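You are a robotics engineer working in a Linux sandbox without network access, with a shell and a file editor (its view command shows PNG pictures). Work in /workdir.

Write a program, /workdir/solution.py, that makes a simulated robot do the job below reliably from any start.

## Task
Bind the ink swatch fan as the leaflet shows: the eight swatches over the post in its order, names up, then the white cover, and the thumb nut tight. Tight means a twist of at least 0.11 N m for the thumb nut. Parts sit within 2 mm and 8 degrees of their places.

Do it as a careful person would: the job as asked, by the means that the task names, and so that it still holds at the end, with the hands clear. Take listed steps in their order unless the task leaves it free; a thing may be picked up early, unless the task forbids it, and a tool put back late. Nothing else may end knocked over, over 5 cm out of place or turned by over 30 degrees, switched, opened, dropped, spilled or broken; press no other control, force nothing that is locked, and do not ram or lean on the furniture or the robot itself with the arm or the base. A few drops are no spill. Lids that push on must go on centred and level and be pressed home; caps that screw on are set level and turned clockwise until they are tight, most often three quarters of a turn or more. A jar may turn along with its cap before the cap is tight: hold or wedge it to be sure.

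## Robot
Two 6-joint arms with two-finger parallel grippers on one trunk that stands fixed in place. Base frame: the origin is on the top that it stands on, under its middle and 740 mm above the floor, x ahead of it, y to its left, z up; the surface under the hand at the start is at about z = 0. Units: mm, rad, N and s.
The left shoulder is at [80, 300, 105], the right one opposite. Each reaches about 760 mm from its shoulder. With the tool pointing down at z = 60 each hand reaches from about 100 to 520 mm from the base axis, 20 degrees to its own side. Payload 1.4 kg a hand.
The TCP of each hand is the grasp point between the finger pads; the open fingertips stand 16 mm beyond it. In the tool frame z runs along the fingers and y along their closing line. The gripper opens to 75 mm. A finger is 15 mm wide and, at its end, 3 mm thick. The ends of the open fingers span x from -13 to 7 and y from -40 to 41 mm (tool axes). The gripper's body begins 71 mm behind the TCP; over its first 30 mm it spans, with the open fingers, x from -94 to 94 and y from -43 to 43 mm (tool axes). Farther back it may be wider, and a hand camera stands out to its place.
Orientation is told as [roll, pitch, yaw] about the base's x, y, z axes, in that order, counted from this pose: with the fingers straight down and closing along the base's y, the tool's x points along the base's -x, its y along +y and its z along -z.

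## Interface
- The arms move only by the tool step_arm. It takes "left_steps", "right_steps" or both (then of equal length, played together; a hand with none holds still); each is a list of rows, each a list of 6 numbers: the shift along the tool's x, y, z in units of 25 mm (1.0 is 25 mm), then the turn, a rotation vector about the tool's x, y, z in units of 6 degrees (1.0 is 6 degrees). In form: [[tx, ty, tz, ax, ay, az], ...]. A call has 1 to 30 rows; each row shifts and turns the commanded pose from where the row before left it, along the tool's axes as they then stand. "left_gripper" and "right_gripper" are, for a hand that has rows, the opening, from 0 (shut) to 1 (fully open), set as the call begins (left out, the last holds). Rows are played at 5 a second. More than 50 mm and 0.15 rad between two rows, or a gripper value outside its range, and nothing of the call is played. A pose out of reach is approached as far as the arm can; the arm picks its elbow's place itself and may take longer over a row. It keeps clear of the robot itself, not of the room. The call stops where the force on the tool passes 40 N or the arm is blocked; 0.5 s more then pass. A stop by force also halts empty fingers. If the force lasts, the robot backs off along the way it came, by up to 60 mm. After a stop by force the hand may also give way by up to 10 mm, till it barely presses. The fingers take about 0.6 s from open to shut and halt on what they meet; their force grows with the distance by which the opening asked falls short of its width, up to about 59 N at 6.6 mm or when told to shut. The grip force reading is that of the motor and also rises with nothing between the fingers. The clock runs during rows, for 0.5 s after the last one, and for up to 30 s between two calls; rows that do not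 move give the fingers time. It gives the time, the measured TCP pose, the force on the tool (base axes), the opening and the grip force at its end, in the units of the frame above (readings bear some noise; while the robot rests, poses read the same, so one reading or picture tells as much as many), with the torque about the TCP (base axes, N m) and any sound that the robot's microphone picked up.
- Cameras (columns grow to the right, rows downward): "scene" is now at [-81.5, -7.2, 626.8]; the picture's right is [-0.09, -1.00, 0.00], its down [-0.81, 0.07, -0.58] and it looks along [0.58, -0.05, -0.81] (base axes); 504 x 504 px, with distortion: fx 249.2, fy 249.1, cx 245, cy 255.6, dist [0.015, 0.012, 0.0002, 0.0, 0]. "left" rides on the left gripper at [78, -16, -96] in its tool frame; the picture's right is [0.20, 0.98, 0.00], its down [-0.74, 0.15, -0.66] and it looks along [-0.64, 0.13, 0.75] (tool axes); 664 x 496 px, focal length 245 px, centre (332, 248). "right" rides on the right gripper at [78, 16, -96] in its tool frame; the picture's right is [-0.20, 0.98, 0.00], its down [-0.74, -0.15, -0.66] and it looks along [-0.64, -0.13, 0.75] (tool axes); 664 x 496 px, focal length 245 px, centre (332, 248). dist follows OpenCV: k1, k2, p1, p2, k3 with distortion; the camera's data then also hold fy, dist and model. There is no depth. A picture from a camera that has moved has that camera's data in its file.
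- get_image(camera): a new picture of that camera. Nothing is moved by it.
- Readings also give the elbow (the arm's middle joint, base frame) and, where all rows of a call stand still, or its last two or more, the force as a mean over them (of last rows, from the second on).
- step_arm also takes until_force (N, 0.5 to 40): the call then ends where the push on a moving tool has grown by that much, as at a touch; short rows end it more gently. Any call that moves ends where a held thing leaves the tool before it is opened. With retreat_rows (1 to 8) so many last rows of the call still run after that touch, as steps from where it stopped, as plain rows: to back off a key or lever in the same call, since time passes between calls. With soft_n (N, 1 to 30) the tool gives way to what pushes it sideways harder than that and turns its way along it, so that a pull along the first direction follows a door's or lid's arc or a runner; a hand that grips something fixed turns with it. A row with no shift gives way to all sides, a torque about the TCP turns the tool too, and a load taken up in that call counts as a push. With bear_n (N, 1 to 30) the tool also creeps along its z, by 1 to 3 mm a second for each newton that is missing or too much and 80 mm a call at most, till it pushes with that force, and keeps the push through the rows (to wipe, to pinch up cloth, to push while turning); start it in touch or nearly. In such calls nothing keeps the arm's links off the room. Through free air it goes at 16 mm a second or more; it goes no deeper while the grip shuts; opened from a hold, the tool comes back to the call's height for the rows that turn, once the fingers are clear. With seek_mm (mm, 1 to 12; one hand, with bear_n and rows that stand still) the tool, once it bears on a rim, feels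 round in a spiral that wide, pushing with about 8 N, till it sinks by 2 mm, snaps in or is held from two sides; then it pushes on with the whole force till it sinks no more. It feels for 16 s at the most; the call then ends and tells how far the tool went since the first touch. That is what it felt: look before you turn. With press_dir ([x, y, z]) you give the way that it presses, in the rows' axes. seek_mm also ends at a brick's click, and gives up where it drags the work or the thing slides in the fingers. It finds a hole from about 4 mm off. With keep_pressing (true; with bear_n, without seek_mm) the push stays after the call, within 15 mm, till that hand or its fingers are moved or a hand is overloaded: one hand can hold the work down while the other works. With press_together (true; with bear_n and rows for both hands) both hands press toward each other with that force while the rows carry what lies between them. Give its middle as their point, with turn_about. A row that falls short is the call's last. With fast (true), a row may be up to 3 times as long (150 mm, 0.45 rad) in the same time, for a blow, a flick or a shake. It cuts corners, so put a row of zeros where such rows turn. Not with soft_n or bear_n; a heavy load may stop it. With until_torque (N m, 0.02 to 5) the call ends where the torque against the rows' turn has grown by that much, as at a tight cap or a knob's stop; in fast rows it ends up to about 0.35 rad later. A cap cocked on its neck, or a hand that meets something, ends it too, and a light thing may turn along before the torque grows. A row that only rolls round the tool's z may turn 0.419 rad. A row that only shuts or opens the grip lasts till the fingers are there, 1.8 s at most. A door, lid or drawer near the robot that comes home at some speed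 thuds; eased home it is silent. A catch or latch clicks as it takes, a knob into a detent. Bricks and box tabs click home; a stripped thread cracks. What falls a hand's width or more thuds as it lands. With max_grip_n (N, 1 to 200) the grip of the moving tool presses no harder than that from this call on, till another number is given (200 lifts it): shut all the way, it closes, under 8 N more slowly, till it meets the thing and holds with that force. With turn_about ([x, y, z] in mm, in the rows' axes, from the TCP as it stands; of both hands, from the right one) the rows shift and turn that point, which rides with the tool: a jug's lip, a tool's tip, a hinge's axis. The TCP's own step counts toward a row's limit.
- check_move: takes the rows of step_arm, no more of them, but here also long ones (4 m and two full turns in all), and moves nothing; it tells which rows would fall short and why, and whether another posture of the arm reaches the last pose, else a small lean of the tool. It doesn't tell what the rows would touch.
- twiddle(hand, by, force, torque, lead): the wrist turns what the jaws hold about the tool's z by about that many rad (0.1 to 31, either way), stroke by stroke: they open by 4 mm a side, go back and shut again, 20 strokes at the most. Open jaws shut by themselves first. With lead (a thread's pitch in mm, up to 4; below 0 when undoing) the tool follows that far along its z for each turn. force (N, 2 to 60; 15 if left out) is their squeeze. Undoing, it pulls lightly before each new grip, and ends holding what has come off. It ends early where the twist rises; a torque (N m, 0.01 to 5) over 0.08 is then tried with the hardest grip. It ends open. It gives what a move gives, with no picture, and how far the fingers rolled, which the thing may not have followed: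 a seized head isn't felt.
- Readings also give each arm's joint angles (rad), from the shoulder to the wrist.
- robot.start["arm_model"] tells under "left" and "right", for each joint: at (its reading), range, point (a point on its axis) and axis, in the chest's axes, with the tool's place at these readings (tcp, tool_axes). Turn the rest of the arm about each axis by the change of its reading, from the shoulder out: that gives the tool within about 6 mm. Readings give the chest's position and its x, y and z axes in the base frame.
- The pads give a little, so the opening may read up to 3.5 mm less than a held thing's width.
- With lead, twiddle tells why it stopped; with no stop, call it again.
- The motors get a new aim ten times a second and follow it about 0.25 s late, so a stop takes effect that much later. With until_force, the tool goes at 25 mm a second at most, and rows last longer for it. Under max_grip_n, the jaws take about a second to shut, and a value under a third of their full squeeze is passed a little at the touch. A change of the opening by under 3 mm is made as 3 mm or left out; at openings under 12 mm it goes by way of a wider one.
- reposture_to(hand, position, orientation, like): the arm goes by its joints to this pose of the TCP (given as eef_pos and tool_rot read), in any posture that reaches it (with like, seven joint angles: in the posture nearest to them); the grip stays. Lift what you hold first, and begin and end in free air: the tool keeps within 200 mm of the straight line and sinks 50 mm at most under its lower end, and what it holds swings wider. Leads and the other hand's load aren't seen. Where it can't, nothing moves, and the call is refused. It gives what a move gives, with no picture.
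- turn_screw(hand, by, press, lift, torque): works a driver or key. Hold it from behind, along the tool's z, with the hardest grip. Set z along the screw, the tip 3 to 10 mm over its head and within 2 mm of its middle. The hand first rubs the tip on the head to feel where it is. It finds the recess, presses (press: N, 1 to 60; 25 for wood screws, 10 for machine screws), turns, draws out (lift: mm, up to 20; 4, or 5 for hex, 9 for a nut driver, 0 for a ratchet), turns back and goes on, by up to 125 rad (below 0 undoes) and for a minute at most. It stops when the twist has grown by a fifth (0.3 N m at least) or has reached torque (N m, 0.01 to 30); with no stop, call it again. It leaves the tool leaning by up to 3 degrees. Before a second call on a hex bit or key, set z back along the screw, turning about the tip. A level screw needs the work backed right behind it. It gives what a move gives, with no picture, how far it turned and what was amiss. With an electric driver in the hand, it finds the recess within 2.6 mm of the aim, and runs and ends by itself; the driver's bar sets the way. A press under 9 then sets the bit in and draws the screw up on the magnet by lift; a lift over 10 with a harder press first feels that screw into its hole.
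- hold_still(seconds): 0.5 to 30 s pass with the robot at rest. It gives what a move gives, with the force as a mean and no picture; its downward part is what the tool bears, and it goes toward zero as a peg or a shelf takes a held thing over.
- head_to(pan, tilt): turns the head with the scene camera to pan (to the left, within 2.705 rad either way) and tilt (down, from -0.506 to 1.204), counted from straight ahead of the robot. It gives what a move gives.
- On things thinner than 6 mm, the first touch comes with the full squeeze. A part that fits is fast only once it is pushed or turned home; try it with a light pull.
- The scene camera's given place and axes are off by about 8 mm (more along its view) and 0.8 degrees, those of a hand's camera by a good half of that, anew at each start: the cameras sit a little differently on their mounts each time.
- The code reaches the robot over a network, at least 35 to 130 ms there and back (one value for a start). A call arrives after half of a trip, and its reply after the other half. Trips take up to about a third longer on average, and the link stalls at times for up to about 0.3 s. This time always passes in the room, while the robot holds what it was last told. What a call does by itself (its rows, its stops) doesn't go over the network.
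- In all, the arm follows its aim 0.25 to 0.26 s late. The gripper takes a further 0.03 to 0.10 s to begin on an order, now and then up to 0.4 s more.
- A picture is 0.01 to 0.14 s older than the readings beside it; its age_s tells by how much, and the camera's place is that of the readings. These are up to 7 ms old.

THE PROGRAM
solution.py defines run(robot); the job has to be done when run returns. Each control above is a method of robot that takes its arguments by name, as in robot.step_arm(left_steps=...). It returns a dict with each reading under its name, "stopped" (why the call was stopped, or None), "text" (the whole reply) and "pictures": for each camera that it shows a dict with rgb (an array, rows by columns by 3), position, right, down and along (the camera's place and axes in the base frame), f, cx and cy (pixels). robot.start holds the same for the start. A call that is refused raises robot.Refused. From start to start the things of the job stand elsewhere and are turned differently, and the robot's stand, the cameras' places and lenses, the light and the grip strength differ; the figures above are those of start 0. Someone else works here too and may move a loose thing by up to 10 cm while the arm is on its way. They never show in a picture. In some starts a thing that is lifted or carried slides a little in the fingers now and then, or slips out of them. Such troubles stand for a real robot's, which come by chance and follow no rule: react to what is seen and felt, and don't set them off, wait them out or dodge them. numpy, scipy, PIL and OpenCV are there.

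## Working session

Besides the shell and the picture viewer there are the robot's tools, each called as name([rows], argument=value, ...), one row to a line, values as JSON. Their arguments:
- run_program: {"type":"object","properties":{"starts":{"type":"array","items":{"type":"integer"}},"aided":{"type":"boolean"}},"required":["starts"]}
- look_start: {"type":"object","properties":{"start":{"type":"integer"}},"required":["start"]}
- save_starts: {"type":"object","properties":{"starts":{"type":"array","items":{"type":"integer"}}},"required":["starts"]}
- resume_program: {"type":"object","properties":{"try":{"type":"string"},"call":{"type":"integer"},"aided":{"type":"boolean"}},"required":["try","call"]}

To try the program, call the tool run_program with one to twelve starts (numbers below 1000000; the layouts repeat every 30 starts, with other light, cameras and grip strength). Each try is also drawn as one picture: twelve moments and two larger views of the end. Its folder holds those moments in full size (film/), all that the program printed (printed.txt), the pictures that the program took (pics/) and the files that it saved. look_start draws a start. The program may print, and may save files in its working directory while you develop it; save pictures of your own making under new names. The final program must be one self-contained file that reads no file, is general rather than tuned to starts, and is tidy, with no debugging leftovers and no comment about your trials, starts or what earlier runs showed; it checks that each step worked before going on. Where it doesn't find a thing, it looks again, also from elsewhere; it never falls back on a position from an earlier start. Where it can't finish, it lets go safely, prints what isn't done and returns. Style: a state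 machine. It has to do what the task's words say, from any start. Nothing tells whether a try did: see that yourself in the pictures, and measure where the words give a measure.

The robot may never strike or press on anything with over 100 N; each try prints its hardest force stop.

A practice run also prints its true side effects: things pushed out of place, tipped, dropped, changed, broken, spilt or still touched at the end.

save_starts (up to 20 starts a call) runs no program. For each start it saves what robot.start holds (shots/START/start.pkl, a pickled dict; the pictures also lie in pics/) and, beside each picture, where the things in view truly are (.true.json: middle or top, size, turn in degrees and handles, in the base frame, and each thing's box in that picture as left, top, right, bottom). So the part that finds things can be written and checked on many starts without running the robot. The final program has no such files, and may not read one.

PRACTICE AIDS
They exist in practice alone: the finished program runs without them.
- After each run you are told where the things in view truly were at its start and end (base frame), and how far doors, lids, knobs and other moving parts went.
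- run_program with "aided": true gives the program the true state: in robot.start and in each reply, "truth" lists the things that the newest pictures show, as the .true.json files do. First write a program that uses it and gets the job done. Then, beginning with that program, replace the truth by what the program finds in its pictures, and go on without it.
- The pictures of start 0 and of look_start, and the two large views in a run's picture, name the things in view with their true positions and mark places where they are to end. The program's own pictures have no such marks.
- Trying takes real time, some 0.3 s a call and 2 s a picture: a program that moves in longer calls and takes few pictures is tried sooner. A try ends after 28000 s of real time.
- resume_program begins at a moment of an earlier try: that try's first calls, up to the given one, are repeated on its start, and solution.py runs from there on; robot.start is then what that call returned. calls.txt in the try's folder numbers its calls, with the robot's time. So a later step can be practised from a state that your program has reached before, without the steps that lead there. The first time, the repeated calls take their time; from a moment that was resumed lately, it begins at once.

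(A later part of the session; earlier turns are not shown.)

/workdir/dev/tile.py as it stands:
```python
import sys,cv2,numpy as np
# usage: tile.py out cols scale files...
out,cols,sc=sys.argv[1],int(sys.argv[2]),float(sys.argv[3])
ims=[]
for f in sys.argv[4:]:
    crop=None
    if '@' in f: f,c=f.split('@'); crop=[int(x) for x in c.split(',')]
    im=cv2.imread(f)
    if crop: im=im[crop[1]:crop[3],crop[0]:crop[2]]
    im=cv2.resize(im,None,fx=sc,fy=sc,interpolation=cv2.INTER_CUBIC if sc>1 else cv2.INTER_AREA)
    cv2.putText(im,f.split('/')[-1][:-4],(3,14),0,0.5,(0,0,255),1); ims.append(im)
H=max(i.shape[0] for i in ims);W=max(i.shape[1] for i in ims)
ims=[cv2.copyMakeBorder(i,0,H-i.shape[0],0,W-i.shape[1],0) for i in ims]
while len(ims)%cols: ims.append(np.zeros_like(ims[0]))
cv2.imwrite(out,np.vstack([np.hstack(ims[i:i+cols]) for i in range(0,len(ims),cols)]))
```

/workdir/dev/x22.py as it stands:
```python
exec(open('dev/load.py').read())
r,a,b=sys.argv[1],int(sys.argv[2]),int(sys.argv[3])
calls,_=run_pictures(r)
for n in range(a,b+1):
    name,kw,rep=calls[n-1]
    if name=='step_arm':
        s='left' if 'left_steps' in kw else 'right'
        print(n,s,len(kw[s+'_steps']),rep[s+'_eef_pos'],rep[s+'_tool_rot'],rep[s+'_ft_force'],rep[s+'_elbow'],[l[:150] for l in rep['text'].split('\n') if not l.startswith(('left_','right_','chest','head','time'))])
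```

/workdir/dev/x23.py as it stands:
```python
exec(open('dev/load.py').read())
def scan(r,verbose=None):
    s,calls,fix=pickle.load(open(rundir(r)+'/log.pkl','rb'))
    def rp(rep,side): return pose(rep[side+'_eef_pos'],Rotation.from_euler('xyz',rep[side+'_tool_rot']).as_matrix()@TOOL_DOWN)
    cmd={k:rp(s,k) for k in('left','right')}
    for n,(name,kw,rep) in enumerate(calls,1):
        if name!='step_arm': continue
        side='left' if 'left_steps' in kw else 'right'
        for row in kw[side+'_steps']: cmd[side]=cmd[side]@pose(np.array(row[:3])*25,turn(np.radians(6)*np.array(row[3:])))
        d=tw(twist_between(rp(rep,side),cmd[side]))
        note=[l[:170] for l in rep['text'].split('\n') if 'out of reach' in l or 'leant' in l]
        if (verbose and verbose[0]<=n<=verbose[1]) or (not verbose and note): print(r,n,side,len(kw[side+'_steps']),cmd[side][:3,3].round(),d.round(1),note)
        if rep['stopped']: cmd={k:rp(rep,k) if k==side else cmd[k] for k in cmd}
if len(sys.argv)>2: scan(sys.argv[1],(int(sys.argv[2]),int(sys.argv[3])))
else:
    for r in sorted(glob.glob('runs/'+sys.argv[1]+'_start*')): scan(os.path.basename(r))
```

run_program(starts=[1,2,3,6,11,18])

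```text
start 1: the program ran to its end; ended at 336 s after 165 calls; force stops 0; side effects: none; picture: runs/028_start1/film.png
truly, at the start (base frame, mm): red swatch middle [202.0, 85.0, 20.0], turned 0.0 degrees; orange swatch middle [338.0, 85.0, 20.0], turned -180.0 degrees; yellow swatch middle [338.0, -235.0, 20.0], turned 0.0 degrees; green swatch middle [202.0, 225.0, 20.0], turned 0.0 degrees; blue swatch middle [202.0, -165.0, 20.0], turned -180.0 degrees; purple swatch middle [338.0, 225.0, 20.0], turned -180.0 degrees; brown swatch middle [338.0, -165.0, 20.0], turned 0.0 degrees; grey swatch middle [202.0, 155.0, 20.0], turned -180.0 degrees; fan front cover middle [338.0, 155.0, 21.0], turned 0.0 degrees; thumb nut middle [315.0, -317.0, 17.0], turned -15.0 degrees; leaflet middle [522.0, -28.0, 133.0], turned -90.0 degrees; fan back cover middle [270.0, -40.0, 32.0], turned -90.0 degrees; beige project board middle [270.0, -40.0, 23.0], turned -90.0 degrees; green t-shirt middle [471.0, 648.0, 34.0], its own corners (two of the hem, then the upper outer ends) [[439.0, 637.0, 13.0], [465.0, 630.0, 5.0], [529.0, 562.0, 5.0], [444.0, 748.0, 6.0]], the middle of its top edge [515.0, 665.0, 6.0], 21% lying open; shirt basket middle [470.0, 650.0, 43.0], turned -90.0 degrees
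truly, at the end (base frame, mm): red swatch middle [202.0, 85.0, 20.0], turned 0.0 degrees; orange swatch middle [338.0, 85.0, 20.0], turned 180.0 degrees; yellow swatch middle [338.0, -235.0, 20.0], turned 0.0 degrees; green swatch middle [202.0, 225.0, 20.0], turned 0.0 degrees; blue swatch middle [202.0, -165.0, 20.0], turned 180.0 degrees; purple swatch middle [338.0, 225.0, 20.0], turned 180.0 degrees; brown swatch middle [338.0, -165.0, 20.0], turned 0.0 degrees; grey swatch middle [202.0, 155.0, 20.0], turned 180.0 degrees; fan front cover middle [192.0, -35.0, 12.0], turned -91.0 degrees; thumb nut middle [315.0, -317.0, 17.0], turned -15.0 degrees; green t-shirt middle [471.0, 648.0, 34.0], its own corners (two of the hem, then the upper outer ends) [[439.0, 637.0, 13.0], [465.0, 630.0, 5.0], [529.0, 562.0, 5.0], [444.0, 748.0, 6.0]], the middle of its top edge [515.0, 665.0, 6.0], 21% lying open; shirt basket middle [470.0, 650.0, 43.0], turned -90.0 degrees; folded red t-shirt middle [45.0, 655.0, 31.0], turned -89.0 degrees; folded red t-shirt middle [55.0, 659.0, 10.0], turned -91.0 degrees; fan back cover middle [270.0, -40.0, 32.0], turned -90.0 degrees; beige project board middle [270.0, -40.0, 23.0], turned -90.0 degrees
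turn_over: the left hand fell short of its pose
pick: the hand doesn't get to the cover part
Not done: these parts are not on the post: cover, purple, brown, red, orange, blue, yellow, green, grey, nut
real 640 cpu 83

start 2: the program ran to its end; ended at 314 s after 186 calls; force stops 0; side effects: none; picture: runs/028_start2/film.png
truly, at the start (base frame, mm): red swatch middle [252.0, 135.0, 20.0], turned 0.0 degrees; orange swatch middle [388.0, 135.0, 20.0], turned -180.0 degrees; yellow swatch middle [388.0, -185.0, 20.0], turned 0.0 degrees; green swatch middle [252.0, 275.0, 20.0], turned 0.0 degrees; blue swatch middle [252.0, -115.0, 20.0], turned -180.0 degrees; purple swatch middle [388.0, 275.0, 20.0], turned -180.0 degrees; brown swatch middle [388.0, -115.0, 20.0], turned 0.0 degrees; grey swatch middle [252.0, 205.0, 20.0], turned -180.0 degrees; fan front cover middle [388.0, 205.0, 21.0], turned 0.0 degrees; thumb nut middle [413.0, -233.0, 17.0], turned 114.0 degrees; fan back cover middle [320.0, 10.0, 32.0], turned -90.0 degrees; beige project board middle [320.0, 10.0, 23.0], turned -90.0 degrees; leaflet middle [580.0, 10.0, 133.0], turned -90.0 degrees; green t-shirt middle [521.0, 698.0, 34.0], its own corners (two of the hem, then the upper outer ends) [[489.0, 687.0, 13.0], [515.0, 680.0, 5.0], [579.0, 612.0, 5.0], [494.0, 798.0, 6.0]], the middle of its top edge [565.0, 715.0, 6.0], 21% lying open; shirt basket middle [520.0, 700.0, 43.0], turned -90.0 degrees
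truly, at the end (base frame, mm): red swatch middle [252.0, 135.0, 20.0], turned 0.0 degrees; orange swatch middle [388.0, 135.0, 20.0], turned -180.0 degrees; yellow swatch middle [388.0, -185.0, 20.0], turned 0.0 degrees; green swatch middle [252.0, 275.0, 20.0], turned 0.0 degrees; blue swatch middle [252.0, -115.0, 20.0], turned -180.0 degrees; purple swatch middle [388.0, 275.0, 20.0], turned -180.0 degrees; brown swatch middle [388.0, -115.0, 20.0], turned 0.0 degrees; grey swatch middle [252.0, 205.0, 20.0], turned -180.0 degrees; fan front cover middle [240.0, 10.0, 12.0], turned -90.0 degrees; thumb nut middle [413.0, -233.0, 17.0], turned 114.0 degrees; green t-shirt middle [521.0, 698.0, 34.0], its own corners (two of the hem, then the upper outer ends) [[489.0, 687.0, 13.0], [515.0, 680.0, 5.0], [579.0, 612.0, 5.0], [494.0, 798.0, 6.0]], the middle of its top edge [565.0, 715.0, 6.0], 21% lying open; shirt basket middle [520.0, 700.0, 43.0], turned -90.0 degrees
Not done: these parts are not on the post: cover, red, brown, grey, yellow, purple, orange, blue, green, nut
real 632 cpu 74

start 3: the program ran to its end; ended at 331 s after 173 calls; force stops 0; side effects: none; picture: runs/028_start3/film.png
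truly, at the start (base frame, mm): red swatch middle [252.0, 185.0, 20.0], turned 0.0 degrees; orange swatch middle [388.0, 185.0, 20.0], turned -180.0 degrees; yellow swatch middle [388.0, -135.0, 20.0], turned 0.0 degrees; green swatch middle [252.0, 325.0, 20.0], turned 0.0 degrees; blue swatch middle [252.0, -65.0, 20.0], turned -180.0 degrees; purple swatch middle [388.0, 325.0, 20.0], turned -180.0 degrees; brown swatch middle [388.0, -65.0, 20.0], turned 0.0 degrees; grey swatch middle [252.0, 255.0, 20.0], turned -180.0 degrees; fan front cover middle [388.0, 255.0, 21.0], turned 0.0 degrees; thumb nut middle [338.0, -221.0, 17.0], turned 64.0 degrees; fan back cover middle [320.0, 60.0, 32.0], turned -90.0 degrees; beige project board middle [320.0, 60.0, 23.0], turned -90.0 degrees; leaflet middle [581.0, 75.0, 133.0], turned -89.0 degrees
truly, at the end (base frame, mm): red swatch middle [252.0, 185.0, 20.0], turned 0.0 degrees; orange swatch middle [388.0, 185.0, 20.0], turned -180.0 degrees; yellow swatch middle [388.0, -135.0, 20.0], turned 0.0 degrees; green swatch middle [252.0, 325.0, 20.0], turned 0.0 degrees; blue swatch middle [252.0, -65.0, 20.0], turned -180.0 degrees; purple swatch middle [388.0, 325.0, 20.0], turned -180.0 degrees; brown swatch middle [388.0, -65.0, 20.0], turned 0.0 degrees; grey swatch middle [252.0, 255.0, 20.0], turned -180.0 degrees; fan front cover middle [241.0, 59.0, 12.0], turned -90.0 degrees; thumb nut middle [338.0, -221.0, 17.0], turned 64.0 degrees; green t-shirt middle [521.0, 748.0, 34.0], its own corners (two of the hem, then the upper outer ends) [[489.0, 737.0, 13.0], [515.0, 730.0, 5.0], [579.0, 662.0, 5.0], [494.0, 848.0, 6.0]], the middle of its top edge [565.0, 765.0, 6.0], 21% lying open; shirt basket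 middle [520.0, 750.0, 43.0], turned -90.0 degrees; fan back cover middle [320.0, 60.0, 32.0], turned -90.0 degrees; beige project board middle [320.0, 60.0, 23.0], turned -90.0 degrees
lay_out: stopped in row 20 (left hand): the held thing left the tool; the commanded pose is now the measured one
Not done: these parts are not on the post: cover, yellow, brown, red, blue, green, grey, orange, purple, nut
real 654 cpu 91

start 6: the program ran to its end; ended at 345 s after 167 calls; force stops 0; side effects: none; picture: runs/028_start6/film.png
truly, at the start (base frame, mm): red swatch middle [302.0, 135.0, 20.0], turned 0.0 degrees; orange swatch middle [438.0, 135.0, 20.0], turned -180.0 degrees; yellow swatch middle [438.0, -185.0, 20.0], turned 0.0 degrees; green swatch middle [302.0, 275.0, 20.0], turned 0.0 degrees; blue swatch middle [302.0, -115.0, 20.0], turned -180.0 degrees; purple swatch middle [438.0, 275.0, 20.0], turned -180.0 degrees; brown swatch middle [438.0, -115.0, 20.0], turned 0.0 degrees; grey swatch middle [302.0, 205.0, 20.0], turned -180.0 degrees; fan front cover middle [438.0, 205.0, 21.0], turned 0.0 degrees; thumb nut middle [301.0, -27.0, 17.0], turned 52.0 degrees; fan back cover middle [370.0, 10.0, 32.0], turned -90.0 degrees; beige project board middle [370.0, 10.0, 23.0], turned -90.0 degrees; leaflet middle [633.0, 37.0, 133.0], turned -90.0 degrees; green t-shirt middle [571.0, 698.0, 34.0], its own corners (two of the hem, then the upper outer ends) [[539.0, 687.0, 13.0], [565.0, 680.0, 5.0], [629.0, 612.0, 5.0], [544.0, 798.0, 6.0]], the middle of its top edge [615.0, 715.0, 6.0], 21% lying open
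truly, at the end (base frame, mm): red swatch middle [302.0, 135.0, 20.0], turned 0.0 degrees; orange swatch middle [438.0, 135.0, 20.0], turned -180.0 degrees; yellow swatch middle [438.0, -185.0, 20.0], turned 0.0 degrees; green swatch middle [302.0, 275.0, 20.0], turned 0.0 degrees; blue swatch middle [302.0, -115.0, 20.0], turned -180.0 degrees; purple swatch middle [438.0, 275.0, 20.0], turned -180.0 degrees; brown swatch middle [438.0, -115.0, 20.0], turned 0.0 degrees; grey swatch middle [302.0, 205.0, 20.0], turned -180.0 degrees; fan front cover middle [281.0, 10.0, 12.0], turned -30.0 degrees; thumb nut middle [305.0, -56.0, 17.0], turned 61.0 degrees; folded red t-shirt middle [145.0, 705.0, 31.0], turned -89.0 degrees; folded red t-shirt middle [155.0, 709.0, 10.0], turned -91.0 degrees; green t-shirt middle [571.0, 698.0, 34.0], its own corners (two of the hem, then the upper outer ends) [[539.0, 687.0, 13.0], [565.0, 680.0, 5.0], [629.0, 612.0, 5.0], [544.0, 798.0, 6.0]], the middle of its top edge [615.0, 715.0, 6.0], 21% lying open; shirt basket middle [570.0, 700.0, 43.0], turned -90.0 degrees
lay_out: stopped in row 3 (left hand): the held thing left the tool; the commanded pose is now the measured one
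lay_out: stopped in row 23 (left hand): the held thing left the tool; the commanded pose is now the measured one
Not done: these parts are not on the post: cover, yellow, green, brown, purple, red, blue, grey, orange, nut
real 652 cpu 73

start 11: the program ran to its end; ended at 296 s after 156 calls; force stops 0; side effects: none; picture: runs/028_start11/film.png
truly, at the start (base frame, mm): red swatch middle [202.0, 35.0, 20.0], turned 0.0 degrees; orange swatch middle [338.0, 35.0, 20.0], turned -180.0 degrees; yellow swatch middle [338.0, -285.0, 20.0], turned 0.0 degrees; green swatch middle [202.0, 175.0, 20.0], turned 0.0 degrees; blue swatch middle [202.0, -215.0, 20.0], turned -180.0 degrees; purple swatch middle [338.0, 175.0, 20.0], turned -180.0 degrees; brown swatch middle [338.0, -215.0, 20.0], turned 0.0 degrees; grey swatch middle [202.0, 105.0, 20.0], turned -180.0 degrees; fan front cover middle [338.0, 105.0, 21.0], turned 0.0 degrees; thumb nut middle [378.0, -371.0, 17.0], turned -152.0 degrees; leaflet middle [528.0, -78.0, 133.0], turned -90.0 degrees; fan back cover middle [270.0, -90.0, 32.0], turned -90.0 degrees; beige project board middle [270.0, -90.0, 23.0], turned -90.0 degrees; green t-shirt middle [471.0, 598.0, 34.0], its own corners (two of the hem, then the upper outer ends) [[439.0, 587.0, 13.0], [465.0, 580.0, 5.0], [529.0, 512.0, 5.0], [444.0, 698.0, 6.0]], the middle of its top edge [515.0, 615.0, 6.0], 21% lying open; shirt basket middle [470.0, 600.0, 43.0], turned -90.0 degrees
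truly, at the end (base frame, mm): red swatch middle [203.0, 37.0, 20.0], turned 0.0 degrees; orange swatch middle [339.0, 37.0, 20.0], turned 180.0 degrees; yellow swatch middle [339.0, -283.0, 20.0], turned 0.0 degrees; green swatch middle [203.0, 177.0, 20.0], turned 0.0 degrees; blue swatch middle [203.0, -213.0, 20.0], turned 180.0 degrees; purple swatch middle [339.0, 177.0, 20.0], turned 180.0 degrees; brown swatch middle [339.0, -213.0, 20.0], turned 0.0 degrees; grey swatch middle [203.0, 107.0, 20.0], turned 180.0 degrees; fan front cover middle [192.0, -89.0, 12.0], turned -90.0 degrees; thumb nut middle [379.0, -369.0, 17.0], turned -152.0 degrees; green t-shirt middle [471.0, 598.0, 34.0], its own corners (two of the hem, then the upper outer ends) [[439.0, 587.0, 13.0], [465.0, 580.0, 5.0], [529.0, 512.0, 5.0], [444.0, 698.0, 6.0]], the middle of its top edge [515.0, 615.0, 6.0], 21% lying open; shirt basket middle [470.0, 600.0, 43.0], turned -90.0 degrees; fan back cover middle [271.0, -88.0, 32.0], turned -90.0 degrees; beige project board middle [271.0, -88.0, 23.0], turned -90.0 degrees; folded red t-shirt middle [45.0, 605.0, 31.0], turned -89.0 degrees; folded red t-shirt middle [55.0, 609.0, 10.0], turned -91.0 degrees
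turn_over: the right hand fell short of its pose
turn_over: the right hand fell short of its pose
lay_out: stopped in row 6 (right hand): the held thing left the tool; the commanded pose is now the measured one
Not done: these parts are not on the post: cover, grey, brown, yellow, red, green, orange, blue, purple, nut
real 570 cpu 75

start 18: the program ran to its end; ended at 309 s after 180 calls; force stops 0; side effects: none; picture: runs/028_start18/film.png
truly, at the start (base frame, mm): red swatch middle [302.0, 85.0, 20.0], turned 0.0 degrees; orange swatch middle [438.0, 85.0, 20.0], turned -180.0 degrees; yellow swatch middle [438.0, -235.0, 20.0], turned 0.0 degrees; green swatch middle [302.0, 225.0, 20.0], turned 0.0 degrees; blue swatch middle [302.0, -165.0, 20.0], turned -180.0 degrees; purple swatch middle [438.0, 225.0, 20.0], turned -180.0 degrees; brown swatch middle [438.0, -165.0, 20.0], turned 0.0 degrees; grey swatch middle [302.0, 155.0, 20.0], turned -180.0 degrees; fan front cover middle [438.0, 155.0, 21.0], turned 0.0 degrees; thumb nut middle [493.0, -286.0, 17.0], turned 135.0 degrees; fan back cover middle [370.0, -40.0, 32.0], turned -90.0 degrees; beige project board middle [370.0, -40.0, 23.0], turned -90.0 degrees; leaflet middle [625.0, -55.0, 133.0], turned -89.0 degrees; green t-shirt middle [571.0, 648.0, 34.0], its own corners (two of the hem, then the upper outer ends) [[539.0, 637.0, 13.0], [565.0, 630.0, 5.0], [629.0, 562.0, 5.0], [544.0, 748.0, 6.0]], the middle of its top edge [615.0, 665.0, 6.0], 21% lying open; shirt basket middle [570.0, 650.0, 43.0], turned -90.0 degrees; folded red t-shirt middle [145.0, 655.0, 31.0], turned -89.0 degrees
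truly, at the end (base frame, mm): red swatch middle [302.0, 85.0, 20.0], turned 0.0 degrees; orange swatch middle [438.0, 85.0, 20.0], turned -180.0 degrees; yellow swatch middle [438.0, -235.0, 20.0], turned 0.0 degrees; green swatch middle [302.0, 225.0, 20.0], turned 0.0 degrees; blue swatch middle [302.0, -165.0, 20.0], turned -180.0 degrees; purple swatch middle [438.0, 225.0, 20.0], turned -180.0 degrees; brown swatch middle [438.0, -165.0, 20.0], turned 0.0 degrees; grey swatch middle [302.0, 155.0, 20.0], turned -180.0 degrees; fan front cover middle [292.0, -42.0, 12.0], turned -90.0 degrees; thumb nut middle [493.0, -286.0, 17.0], turned 135.0 degrees; folded red t-shirt middle [145.0, 655.0, 31.0], turned -89.0 degrees; folded red t-shirt middle [155.0, 659.0, 10.0], turned -91.0 degrees; green t-shirt middle [571.0, 648.0, 34.0], its own corners (two of the hem, then the upper outer ends) [[539.0, 637.0, 13.0], [565.0, 630.0, 5.0], [629.0, 562.0, 5.0], [544.0, 748.0, 6.0]], the middle of its top edge [615.0, 665.0, 6.0], 21% lying open; shirt basket middle [570.0, 650.0, 43.0], turned -90.0 degrees
turn_over: the left hand fell short of its pose
Not done: these parts are not on the post: cover, purple, green, yellow, grey, brown, blue, red, orange, nut
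real 600 cpu 66
```

```bash
cd /workdir; for s in 2 1; do echo == $s; grep -v '   see\|TEXT' runs/028_start$s/log.txt | cut -c1-220 | head -70; done
```

```text
== 2
[0 0s] order ('cover', 'red', 'brown', 'grey', 'yellow', 'purple', 'orange', 'blue', 'green', 'nut')
[0 0s] STATE survey 
[4 5s] find red 0.76 [246.3  133.18]
[4 5s] find brown 0.84 [ 380.3  -112.82]
[4 5s] find yellow 0.55 [ 376.3  -182.82]
[4 5s] find purple 0.81 [380.3  271.18]
[4 5s] find orange 0.74 [380.3  133.18]
[4 5s] find blue 0.78 [ 248.3  -114.82]
[4 5s] find green 0.79 [246.3  271.18]
[4 5s] find nut 0.68 [ 400.3  -228.82]
[4 5s] find cover 0.81 [380.3  201.18]
[4 5s] find grey 0.71 [246.3  203.18]
[4 5s] STATE calibrate cover
[6 12s] find nut 0.1 [ 321.97 -187.14]
[8 16s] refit nut (56, 62, array([ 2.3, -0.6, -0. , -0. , -0. ,  0.5]))
[13 27s] STATE locate cover
[13 27s] STATE plan cover
[13 27s] plan cover left -29 49.0 14.0 False None
[13 27s] STATE pick cover
[19 40s] grip 1 37.4 22.2 [-1.1 -0.4 -2.3  0.1  0.2  0.1]
[21 41s] in hand [-46.32   0.23  33.  ]
[21 41s] STATE deliver cover
[21 41s] STATE turn_over cover
[25 52s] standing [227.97   8.65  13.  ] 60 [ 0.6  1.5  7.8 -1.3  0.7 -0.2] [-2.1, 1.5, 3.6] 12.5 [0.59 0.28 2.3  0.26 0.2  1.8 ]
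[26 58s] laid over [-0.4 -0.3  6.7 -0.9  0.4 -0.5] [-0.1, 0.6, 2.3] 37.8
[29 60s] refit cover (102, 105, array([ 2.5,  4.9,  0. , -0. ,  0. , -0.3]))
[29 60s] turned (True, True) [ 2.5  4.9  0.   0.   0.  -0.3]
[29 60s] STATE locate cover
[29 60s] STATE plan cover
[29 60s] plan cover left -29 49.0 14.0 False None
[29 60s] STATE pick cover
[36 80s] grip 1 37.4 21.0 [-0.9  0.   1.5 -0.2  0.2  0.1]
[38 82s] in hand [-39.57   0.22  39.58]
[38 82s] STATE deliver cover
[38 82s] STATE turn_over cover
[38 82s] STATE set_aside cover
[38 82s] STATE lay_out cover
[44 92s] refit cover (110, 110, array([ 1.6, -0.8,  0. , -0. , -0. ,  0.4]))
[44 92s] laid True [ 1.6 -0.8  0.   0.   0.   0.4]
[44 92s] STATE locate cover
[44 92s] STATE plan cover
[44 92s] plan cover left -29 49.0 14.0 False None
[44 92s] STATE pick cover
[50 104s] grip 1 37.4 21.3 [ 0.3 -1.4  1.4 -0.3  0.   0.2]
[52 105s] in hand [-39.71  -0.24  39.91]
[52 105s] STATE deliver cover
[52 105s] STATE turn_over cover
[52 105s] STATE set_aside cover
[52 105s] STATE lay_out cover
[58 113s] refit cover (110, 110, array([ 0.6, -1.2,  0. , -0. , -0. , -0.2]))
[58 113s] laid True [ 0.6 -1.2  0.   0.   0.  -0.2]
[58 113s] STATE locate cover
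[58 113s] STATE plan cover
[58 113s] plan cover left -29 49.0 14.0 False None
[58 113s] STATE pick cover
[64 125s] grip 1 37.4 21.6 [ 0.5 -2.4  1.4 -0.4  0.1  0. ]
[66 126s] in hand [-38.33  -0.25  39.43]
[66 126s] STATE deliver cover
[66 126s] STATE turn_over cover
[66 126s] STATE set_aside cover
[66 126s] STATE lay_out cover
[72 134s] refit cover (110, 110, array([-0. ,  0. ,  0. , -0. , -0. , -0.2]))
[72 134s] laid True [-0.   0.   0.   0.   0.  -0.2]
[72 134s] STATE locate cover
[72 134s] STATE plan cover
[72 134s] plan cover left -29 49.0 14.0 False None
[72 134s] STATE pick cover
[78 146s] grip 1 37.4 21.7 [-0.6 -1.6  1.3 -0.5  0.1  0.1]
[80 147s] in hand [-38.29   0.2   38.89]
[80 147s] STATE deliver cover
== 1
[0 0s] order ('cover', 'purple', 'brown', 'red', 'orange', 'blue', 'yellow', 'green', 'grey', 'nut')
[0 0s] STATE survey 
[4 5s] find purple 0.8 [341.44 232.81]
[4 5s] find brown 0.86 [ 339.44 -159.19]
[4 5s] find red 0.77 [205.44  92.81]
[4 5s] find orange 0.74 [339.44  92.81]
[4 5s] find blue 0.81 [ 205.44 -159.19]
[4 5s] find yellow 0.54 [ 345.44 -229.19]
[4 5s] find green 0.8 [205.44 232.81]
[4 5s] find nut 0.69 [ 315.44 -311.19]
[4 5s] find cover 0.78 [341.44 162.81]
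[4 5s] find grey 0.68 [205.44 162.81]
[4 5s] STATE calibrate cover
[6 12s] refit nut (54, 62, array([ 1.6, -0.2, -0. , -0. , -0. ,  0. ]))
[13 27s] STATE locate cover
[13 27s] STATE plan cover
[13 27s] plan cover left -29 49.0 14.0 False None
[13 27s] STATE pick cover
[19 41s] grip 1 37.5 21.3 [-1.1 -0.5 -1.4 -0.   0.2  0.1]
[21 42s] in hand [-45.68   0.09  33.11]
[21 42s] STATE deliver cover
[21 42s] STATE turn_over cover
[25 52s] standing [186.9  -33.38  13.  ] 45 [ 0.4  0.5  8.5 -1.4  1.7 -0. ] [2.0, 1.6, 2.6] 12.8 [0.8  0.41 2.08 0.57 0.16 1.63]
[26 58s] laid over [-2.  -3.1 22.1 -3.5  2.  -0.8] [1.3, 1.8, 8.4] 37.8
[27 60s] PRINT turn_over: the left hand fell short of its pose
[27 60s] STATE recover cover
[29 62s] STATE locate cover
[33 75s] refit cover (102, 110, array([-0.4,  0.8,  0. ,  0. , -0. , -0.5]))
[33 75s] STATE plan cover
[33 75s] plan cover left 0 0 14.0 False (array([196.9 , -33.41,  13.  ]), 90)
[33 75s] STATE pick cover
[46 107s] PRINT pick: the hand doesn't get to the cover part
[46 107s] STATE recover cover
[48 110s] STATE locate cover
[51 123s] refit cover (107, 110, array([-0.3, -0.1,  0. ,  0. , -0. , -0.1]))
[51 123s] STATE plan cover
[51 123s] plan cover right 0 0 14.0 False (array([196.9 , -33.41,  13.  ]), 90)
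[51 123s] STATE pick cover
[57 138s] grip 1 36.9 21.7 [ 0.   1.4  1.2  0.2 -0.4 -0.2]
[59 139s] in hand [ 1.08 -0.03 13.4 ]
[59 139s] STATE deliver cover
[59 139s] STATE lay_out cover
[65 148s] refit cover (109, 110, array([0.5, 0.1, 0. , 0. , 0. , 0.1]))
[65 148s] laid True [0.5 0.1 0.  0.  0.  0.1]
[65 148s] STATE locate cover
[65 148s] STATE plan cover
[65 148s] plan cover right -29 -49.0 14.0 False None
[65 148s] STATE pick cover
[71 162s] grip 1 36.9 21.0 [-0.5  2.1  1.4  0.4 -0.  -0.1]
[73 164s] in hand [-36.64   0.09  37.86]
[73 164s] STATE deliver cover
[73 164s] STATE turn_over cover
[73 164s] STATE set_aside cover
[73 164s] STATE lay_out cover
[79 174s] refit cover (108, 110, array([ 0.5,  4.8,  0. ,  0. , -0. ,  0.1]))
[79 174s] laid True [0.5 4.8 0.  0.  0.  0.1]
[79 174s] STATE locate cover
[79 174s] STATE plan cover
[79 174s] plan cover right -29 -49.0 14.0 False None
[79 174s] STATE pick cover
[85 188s] grip 1 36.9 21.5 [-0.5  1.7  1.2  0.6  0.  -0. ]
[87 189s] in hand [-36.35  -0.09  37.74]
[87 189s] STATE deliver cover
[87 189s] STATE turn_over cover
[87 189s] STATE set_aside cover
[87 189s] STATE lay_out cover
[93 199s] refit cover (107, 110, array([ 0.5,  4.7,  0. ,  0. , -0. , -0.1]))
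[93 199s] laid True [ 0.5  4.7  0.   0.   0.  -0.1]
[93 199s] STATE locate cover
[93 199s] STATE plan cover
```

```bash
cd /workdir; python3 dev/x23.py 028; for s in 1 11 18 3 6; do echo == $s; grep 'standing\|laid over\|turned\|PRINT\|STOPP' runs/028_start$s/log.txt | cut -c1-220; done; python3 dev/x23.py 028_start1 22 46
```

```text
028_start1 27 left 3 [217.  -1.  32.] [  2.3   4.2 -22.    3.7  -2.9  -0.1] ["left hand out of reach, approached as far as the arm can: row 1 (row 1: the arm can't take that pose from this posture; short by 0.0 mm and 0.07 rad)"]
028_start11 24 right 5 [274. 107. 178.] [ 1.   2.4  8.  -0.7 -0.  -0. ] ['right hand out of reach, approached as far as the arm can: row 5 (row 5: joint 4 at its end (1 is at the shoulder); short by 8.0 mm and 0.0 rad)']
028_start11 28 right 1 [274. 107. 185.] [ 0.3  2.6 11.9 -0.7 -0.  -0. ] ['right hand out of reach, approached as far as the arm can: row 1 (row 1: joint 4 at its end (1 is at the shoulder); short by 5.0 mm and 0.0 rad)']
028_start18 40 left 6 [229. -59. 193.] [-0.1 -0.  20.5  2.1  0.5 -0. ] ['left hand out of reach, approached as far as the arm can: row 6 (row 6: joint 4 at its end (1 is at the shoulder); short by 21.0 mm and 0.035 rad)']
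== 1
[25 52s] standing [186.9  -33.38  13.  ] 45 [ 0.4  0.5  8.5 -1.4  1.7 -0. ] [2.0, 1.6, 2.6] 12.8 [0.8  0.41 2.08 0.57 0.16 1.63]
[26 58s] laid over [-2.  -3.1 22.1 -3.5  2.  -0.8] [1.3, 1.8, 8.4] 37.8
[27 60s] PRINT turn_over: the left hand fell short of its pose
[46 107s] PRINT pick: the hand doesn't get to the cover part
[165 336s] PRINT Not done: these parts are not on the post: cover, purple, brown, red, orange, blue, yellow, green, grey, nut
== 11
[24 52s] PRINT turn_over: the right hand fell short of its pose
[28 56s] PRINT turn_over: the right hand fell short of its pose
[36 69s] standing [ 186.84 -100.21   13.  ] -75 [ 2.2 -1.9  7.8  0.8 -0.1  0.1] [-4.3, -6.9, 9.9] 12.8 [ 0.39 -0.19  2.81 -0.01  0.23  1.98]
[37 75s] laid over [ 3.   2.9  7.7  1.5 -0.9  0.8] [2.4, -3.1, 2.4] 37.8
[40 78s] turned (True, True) [ 5.1 -8.6  0.   0.   0.   0.2]
[49 97s] STOPPED step_arm stopped in row 6 (right hand): the held thing left the tool; the commanded pose is now the measured one
[49 97s] PRINT lay_out: stopped in row 6 (right hand): the held thing left the tool; the commanded pose is now the measured one
[156 296s] PRINT Not done: these parts are not on the post: cover, grey, brown, yellow, red, green, orange, blue, purple, nut
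== 18
[26 55s] standing [280.6  -53.16  13.  ] -164 [ 0.4 -2.5  4.5  0.9 -1.9 -0.5] [-1.5, -2.2, 1.7] 11.8 [ 1.38  0.68  1.65  1.07  2.94 -1.29]
[27 61s] laid over [ 3.9  0.3  6.9  0.5 -1.3 -0.2] [-1.2, -5.4, 1.0] 38.0
[30 64s] turned (True, True) [ 1.5 -1.   0.   0.   0.  -0.4]
[40 89s] PRINT turn_over: the left hand fell short of its pose
[180 309s] PRINT Not done: these parts are not on the post: cover, purple, green, yellow, grey, brown, blue, red, orange, nut
== 3
[26 56s] standing [239.57  47.3   13.  ] -165 [ 0.6  0.1  6.9  1.7 -0.8 -0.3] [-1.0, 0.5, 3.4] 12.5 [ 1.47  0.42  2.11  1.17  2.9  -1.01]
[27 61s] laid over [ 3.9 -2.2  6.   0.4 -1.4 -0.8] [-2.4, -2.7, 0.8] 36.6
[30 64s] turned (True, True) [ 2.8 -2.1  1.5 -0.6  0.3  2.2]
[40 94s] STOPPED step_arm stopped in row 20 (left hand): the held thing left the tool; the commanded pose is now the measured one
[40 94s] PRINT lay_out: stopped in row 20 (left hand): the held thing left the tool; the commanded pose is now the measured one
[173 331s] PRINT Not done: these parts are not on the post: cover, yellow, brown, red, blue, green, grey, orange, purple, nut
== 6
[25 54s] standing [272.48  -1.14  13.  ] 61 [ 1.9 -0.5  6.6 -0.8 -0.2  0.4] [0.2, 0.9, 4.4] 12.1 [0.53 0.43 2.05 0.66 0.25 1.6 ]
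[26 59s] laid over [ 0.3 -0.3  5.2 -1.1  0.5 -0.1] [-0.1, 1.9, 0.6] 37.8
[29 62s] turned (True, True) [2.2 0.1 0.  0.  0.  0.2]
[40 94s] STOPPED step_arm stopped in row 3 (left hand): the held thing left the tool; the commanded pose is now the measured one
[40 94s] PRINT lay_out: stopped in row 3 (left hand): the held thing left the tool; the commanded pose is now the measured one
[70 158s] STOPPED step_arm stopped in row 23 (left hand): the held thing left the tool; the commanded pose is now the measured one
[70 158s] PRINT lay_out: stopped in row 23 (left hand): the held thing left the tool; the commanded pose is now the measured one
[167 345s] PRINT Not done: these parts are not on the post: cover, yellow, green, brown, purple, red, blue, grey, orange, nut
028_start1 22 left 5 [280. 155. 172.] [ 2.  -0.4  0.1  0.2 -0.1 -0.2] []
028_start1 23 left 28 [165. -53. 130.] [-1.4  1.  -2.5  0.4  0.2 -0.3] []
028_start1 25 left 5 [164. -54. 118.] [ -1.8   0.  -11.4   1.6  -1.7  -0.3] []
028_start1 26 left 25 [217.  -1.  32.] [  0.9   4.3 -19.8   3.4  -2.3  -0.2] []
028_start1 27 left 3 [217.  -1.  32.] [  2.3   4.2 -22.    3.7  -2.9  -0.1] ["left hand out of reach, approached as far as the arm can: row 1 (row 1: the arm can't take that pose from this posture; short by 0.0 mm and 0.07 rad)"]
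028_start1 28 left 3 [217.  -1.  32.] [  2.3   4.3 -22.    3.7  -2.9  -0.1] []
028_start1 29 left 2 [215.  -3.  61.] [ 2.7 -1.9  4.9  2.8 -3.8 -0. ] []
028_start1 30 left 21 [260. 390. 207.] [-3.8 -6.6 26.   3.7 -2.2  0. ] []
028_start1 31 right 30 [183. -39.  84.] [-1.2 -0.4 -1.6 -0.7  0.1 -0.1] []
028_start1 32 right 4 [181. -41.  75.] [-1.  -0.7 -1.8 -0.6 -0.4 -0. ] []
028_start1 34 right 27 [ 272. -441.  202.] [-0.2 -2.1  1.6 -0.2 -0.  -0.3] []
028_start1 35 left 30 [182. -36.  52.] [-2.7 -2.6 -4.2  3.7 -1.8 -0.6] []
028_start1 36 left 7 [182. -32.  14.] [ -1.    4.3 -12.5   4.7  -2.    0.2] []
028_start1 38 left 7 [179. -35.   9.] [ -1.9   6.  -17.9   5.1  -1.6  -0.1] []
028_start1 40 left 8 [179. -35.  11.] [ -1.7   6.1 -16.5   5.1  -2.    0.2] []
028_start1 42 left 8 [178. -34.  12.] [ -2.2   5.4 -14.8   5.   -1.7   0.1] []
028_start1 44 left 8 [178. -33.  14.] [ -1.1   5.4 -13.3   5.   -2.1   0. ] []
028_start1 46 left 8 [178. -33.  15.] [ -0.9   4.2 -11.7   4.7  -2.2  -0.1] []
```

```bash
cd /workdir; awk -F'[][ ]' '$2>=22 && $2<=47' runs/028_start1/log.txt | cut -c1-230; python3 dev/x22.py 028_start1 25 29 | cut -c1-400; python3 dev/tile.py view/t.png 2 0.5 runs/028_start1/o/024.jpg runs/028_start1/o/037.jpg runs/028_start1/o/041.jpg runs/028_start1/o/045.jpg
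```

```text
[24 51s]    see l [ 1.2  1.8 -4.   0.9 -0.2  0. ] n1 [234 247] boa68/68 bar0/0 bro34/39 blu96/96 yel36/44 (81, 110, True, 0.97) {'brown': (None, 0.49), 'blue': ('name', 0.97)}
[25 52s] standing [186.9  -33.38  13.  ] 45 [ 0.4  0.5  8.5 -1.4  1.7 -0. ] [2.0, 1.6, 2.6] 12.8 [0.8  0.41 2.08 0.57 0.16 1.63]
[26 58s] laid over [-2.  -3.1 22.1 -3.5  2.  -0.8] [1.3, 1.8, 8.4] 37.8
[27 60s] PRINT turn_over: the left hand fell short of its pose
[27 60s] STATE recover cover
[29 62s] STATE locate cover
[33 75s] refit cover (102, 110, array([-0.4,  0.8,  0. ,  0. , -0. , -0.5]))
[33 75s]    see r [ 7.  -2.2 -1.6 -0.3  0.3  0. ] n2 [366 433] boa49/55 blo81/100 bar18/20 bac60/96 red64/66 ora91/93 gre3/3  {'red': ('name', 0.51), 'cover': ('blank', 1.14)}
[33 75s] STATE plan cover
[33 75s] plan cover left 0 0 14.0 False (array([196.9 , -33.41,  13.  ]), 90)
[33 75s] STATE pick cover
[37 95s]    see l [-0.1 -0.2 -0.3 -0.   0.   0. ] n1 [338 373] boa20/20 blo61/69 bar0/0 bac67/75 bro43/50 red11/12 blu32/37 cov104/110  {'brown': (None, 0.25), 'blue': (None, 0.31), 'cover': ('blank', 0.71)}
[39 97s]    see l [ 0.2  0.2 -0.  -0.  -0.   0. ] n1 [330 358] boa19/19 blo57/65 bar0/0 bac64/71 bro48/52 blu38/43 yel15/15 cov89/93  {'brown': (None, 0.28), 'blue': (None, 0.46), 'cover': ('blank', 0.69)}
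[41 100s]    see l [-0.2  0.1 -0.1  0.   0.  -0. ] n1 [333 362] boa20/20 blo56/64 bar0/0 bac62/71 bro44/48 blu37/42 yel12/12 cov102/105  {'brown': (None, 0.27), 'blue': (None, 0.5), 'cover': ('blank', 0.71)}
[43 102s]    see l [-0.  -0.1 -0.   0.   0.  -0. ] n1 [324 355] boa21/21 blo58/65 bar0/0 bac63/71 bro44/48 blu35/40 cov103/110  {'brown': (None, 0.35), 'blue': (None, 0.46), 'cover': ('blank', 0.67)}
[45 105s]    see l [ 0.1  0.  -0.1  0.  -0.   0. ] n1 [325 353] boa21/21 blo56/65 bar0/0 bac64/71 bro40/47 blu36/39 cov108/110  {'brown': (None, 0.27), 'blue': (None, 0.5), 'cover': ('blank', 0.71)}
[46 107s] PRINT pick: the hand doesn't get to the cover part
[46 107s] STATE recover cover
25 left 5 [166.1, -54.4, 129.2] [-0.061, 1.407, 0.722] [2.0, 1.6, 2.6] [148.0, 210.2, 347.0] ["left joints allow a turn about the tool's z of: [3.84, -0.349]"]
26 left 25 [215.6, -5.3, 51.6] [-0.028, 0.557, 0.745] [1.3, 1.8, 8.4] [137.2, 232.1, 356.0] ["left joints allow a turn about the tool's z of: [3.665, -0.524]"]
27 left 3 [214.2, -5.2, 53.8] [-0.024, 0.569, 0.745] [-0.1, 1.2, 0.0] [137.2, 232.1, 356.0] ["left hand out of reach, approached as far as the arm can: row 1 (row 1: the arm can't take that pose from this posture; short by 0.0 mm and 0.07 rad)", "left joints allow a turn about the tool's z of: [3.665, -0.524]"]
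28 left 3 [214.2, -5.3, 53.8] [-0.024, 0.569, 0.745] [-1.8, 0.7, 0.4] [137.2, 232.1, 356.0] ["left joints allow a turn about the tool's z of: [3.665, -0.524]"]
29 left 2 [212.0, -1.0, 56.5] [0.002, 0.569, 0.757] [-0.2, -0.9, -2.9] [137.0, 233.1, 356.1] ["left joints allow a turn about the tool's z of: [3.665, -0.524]"]
```

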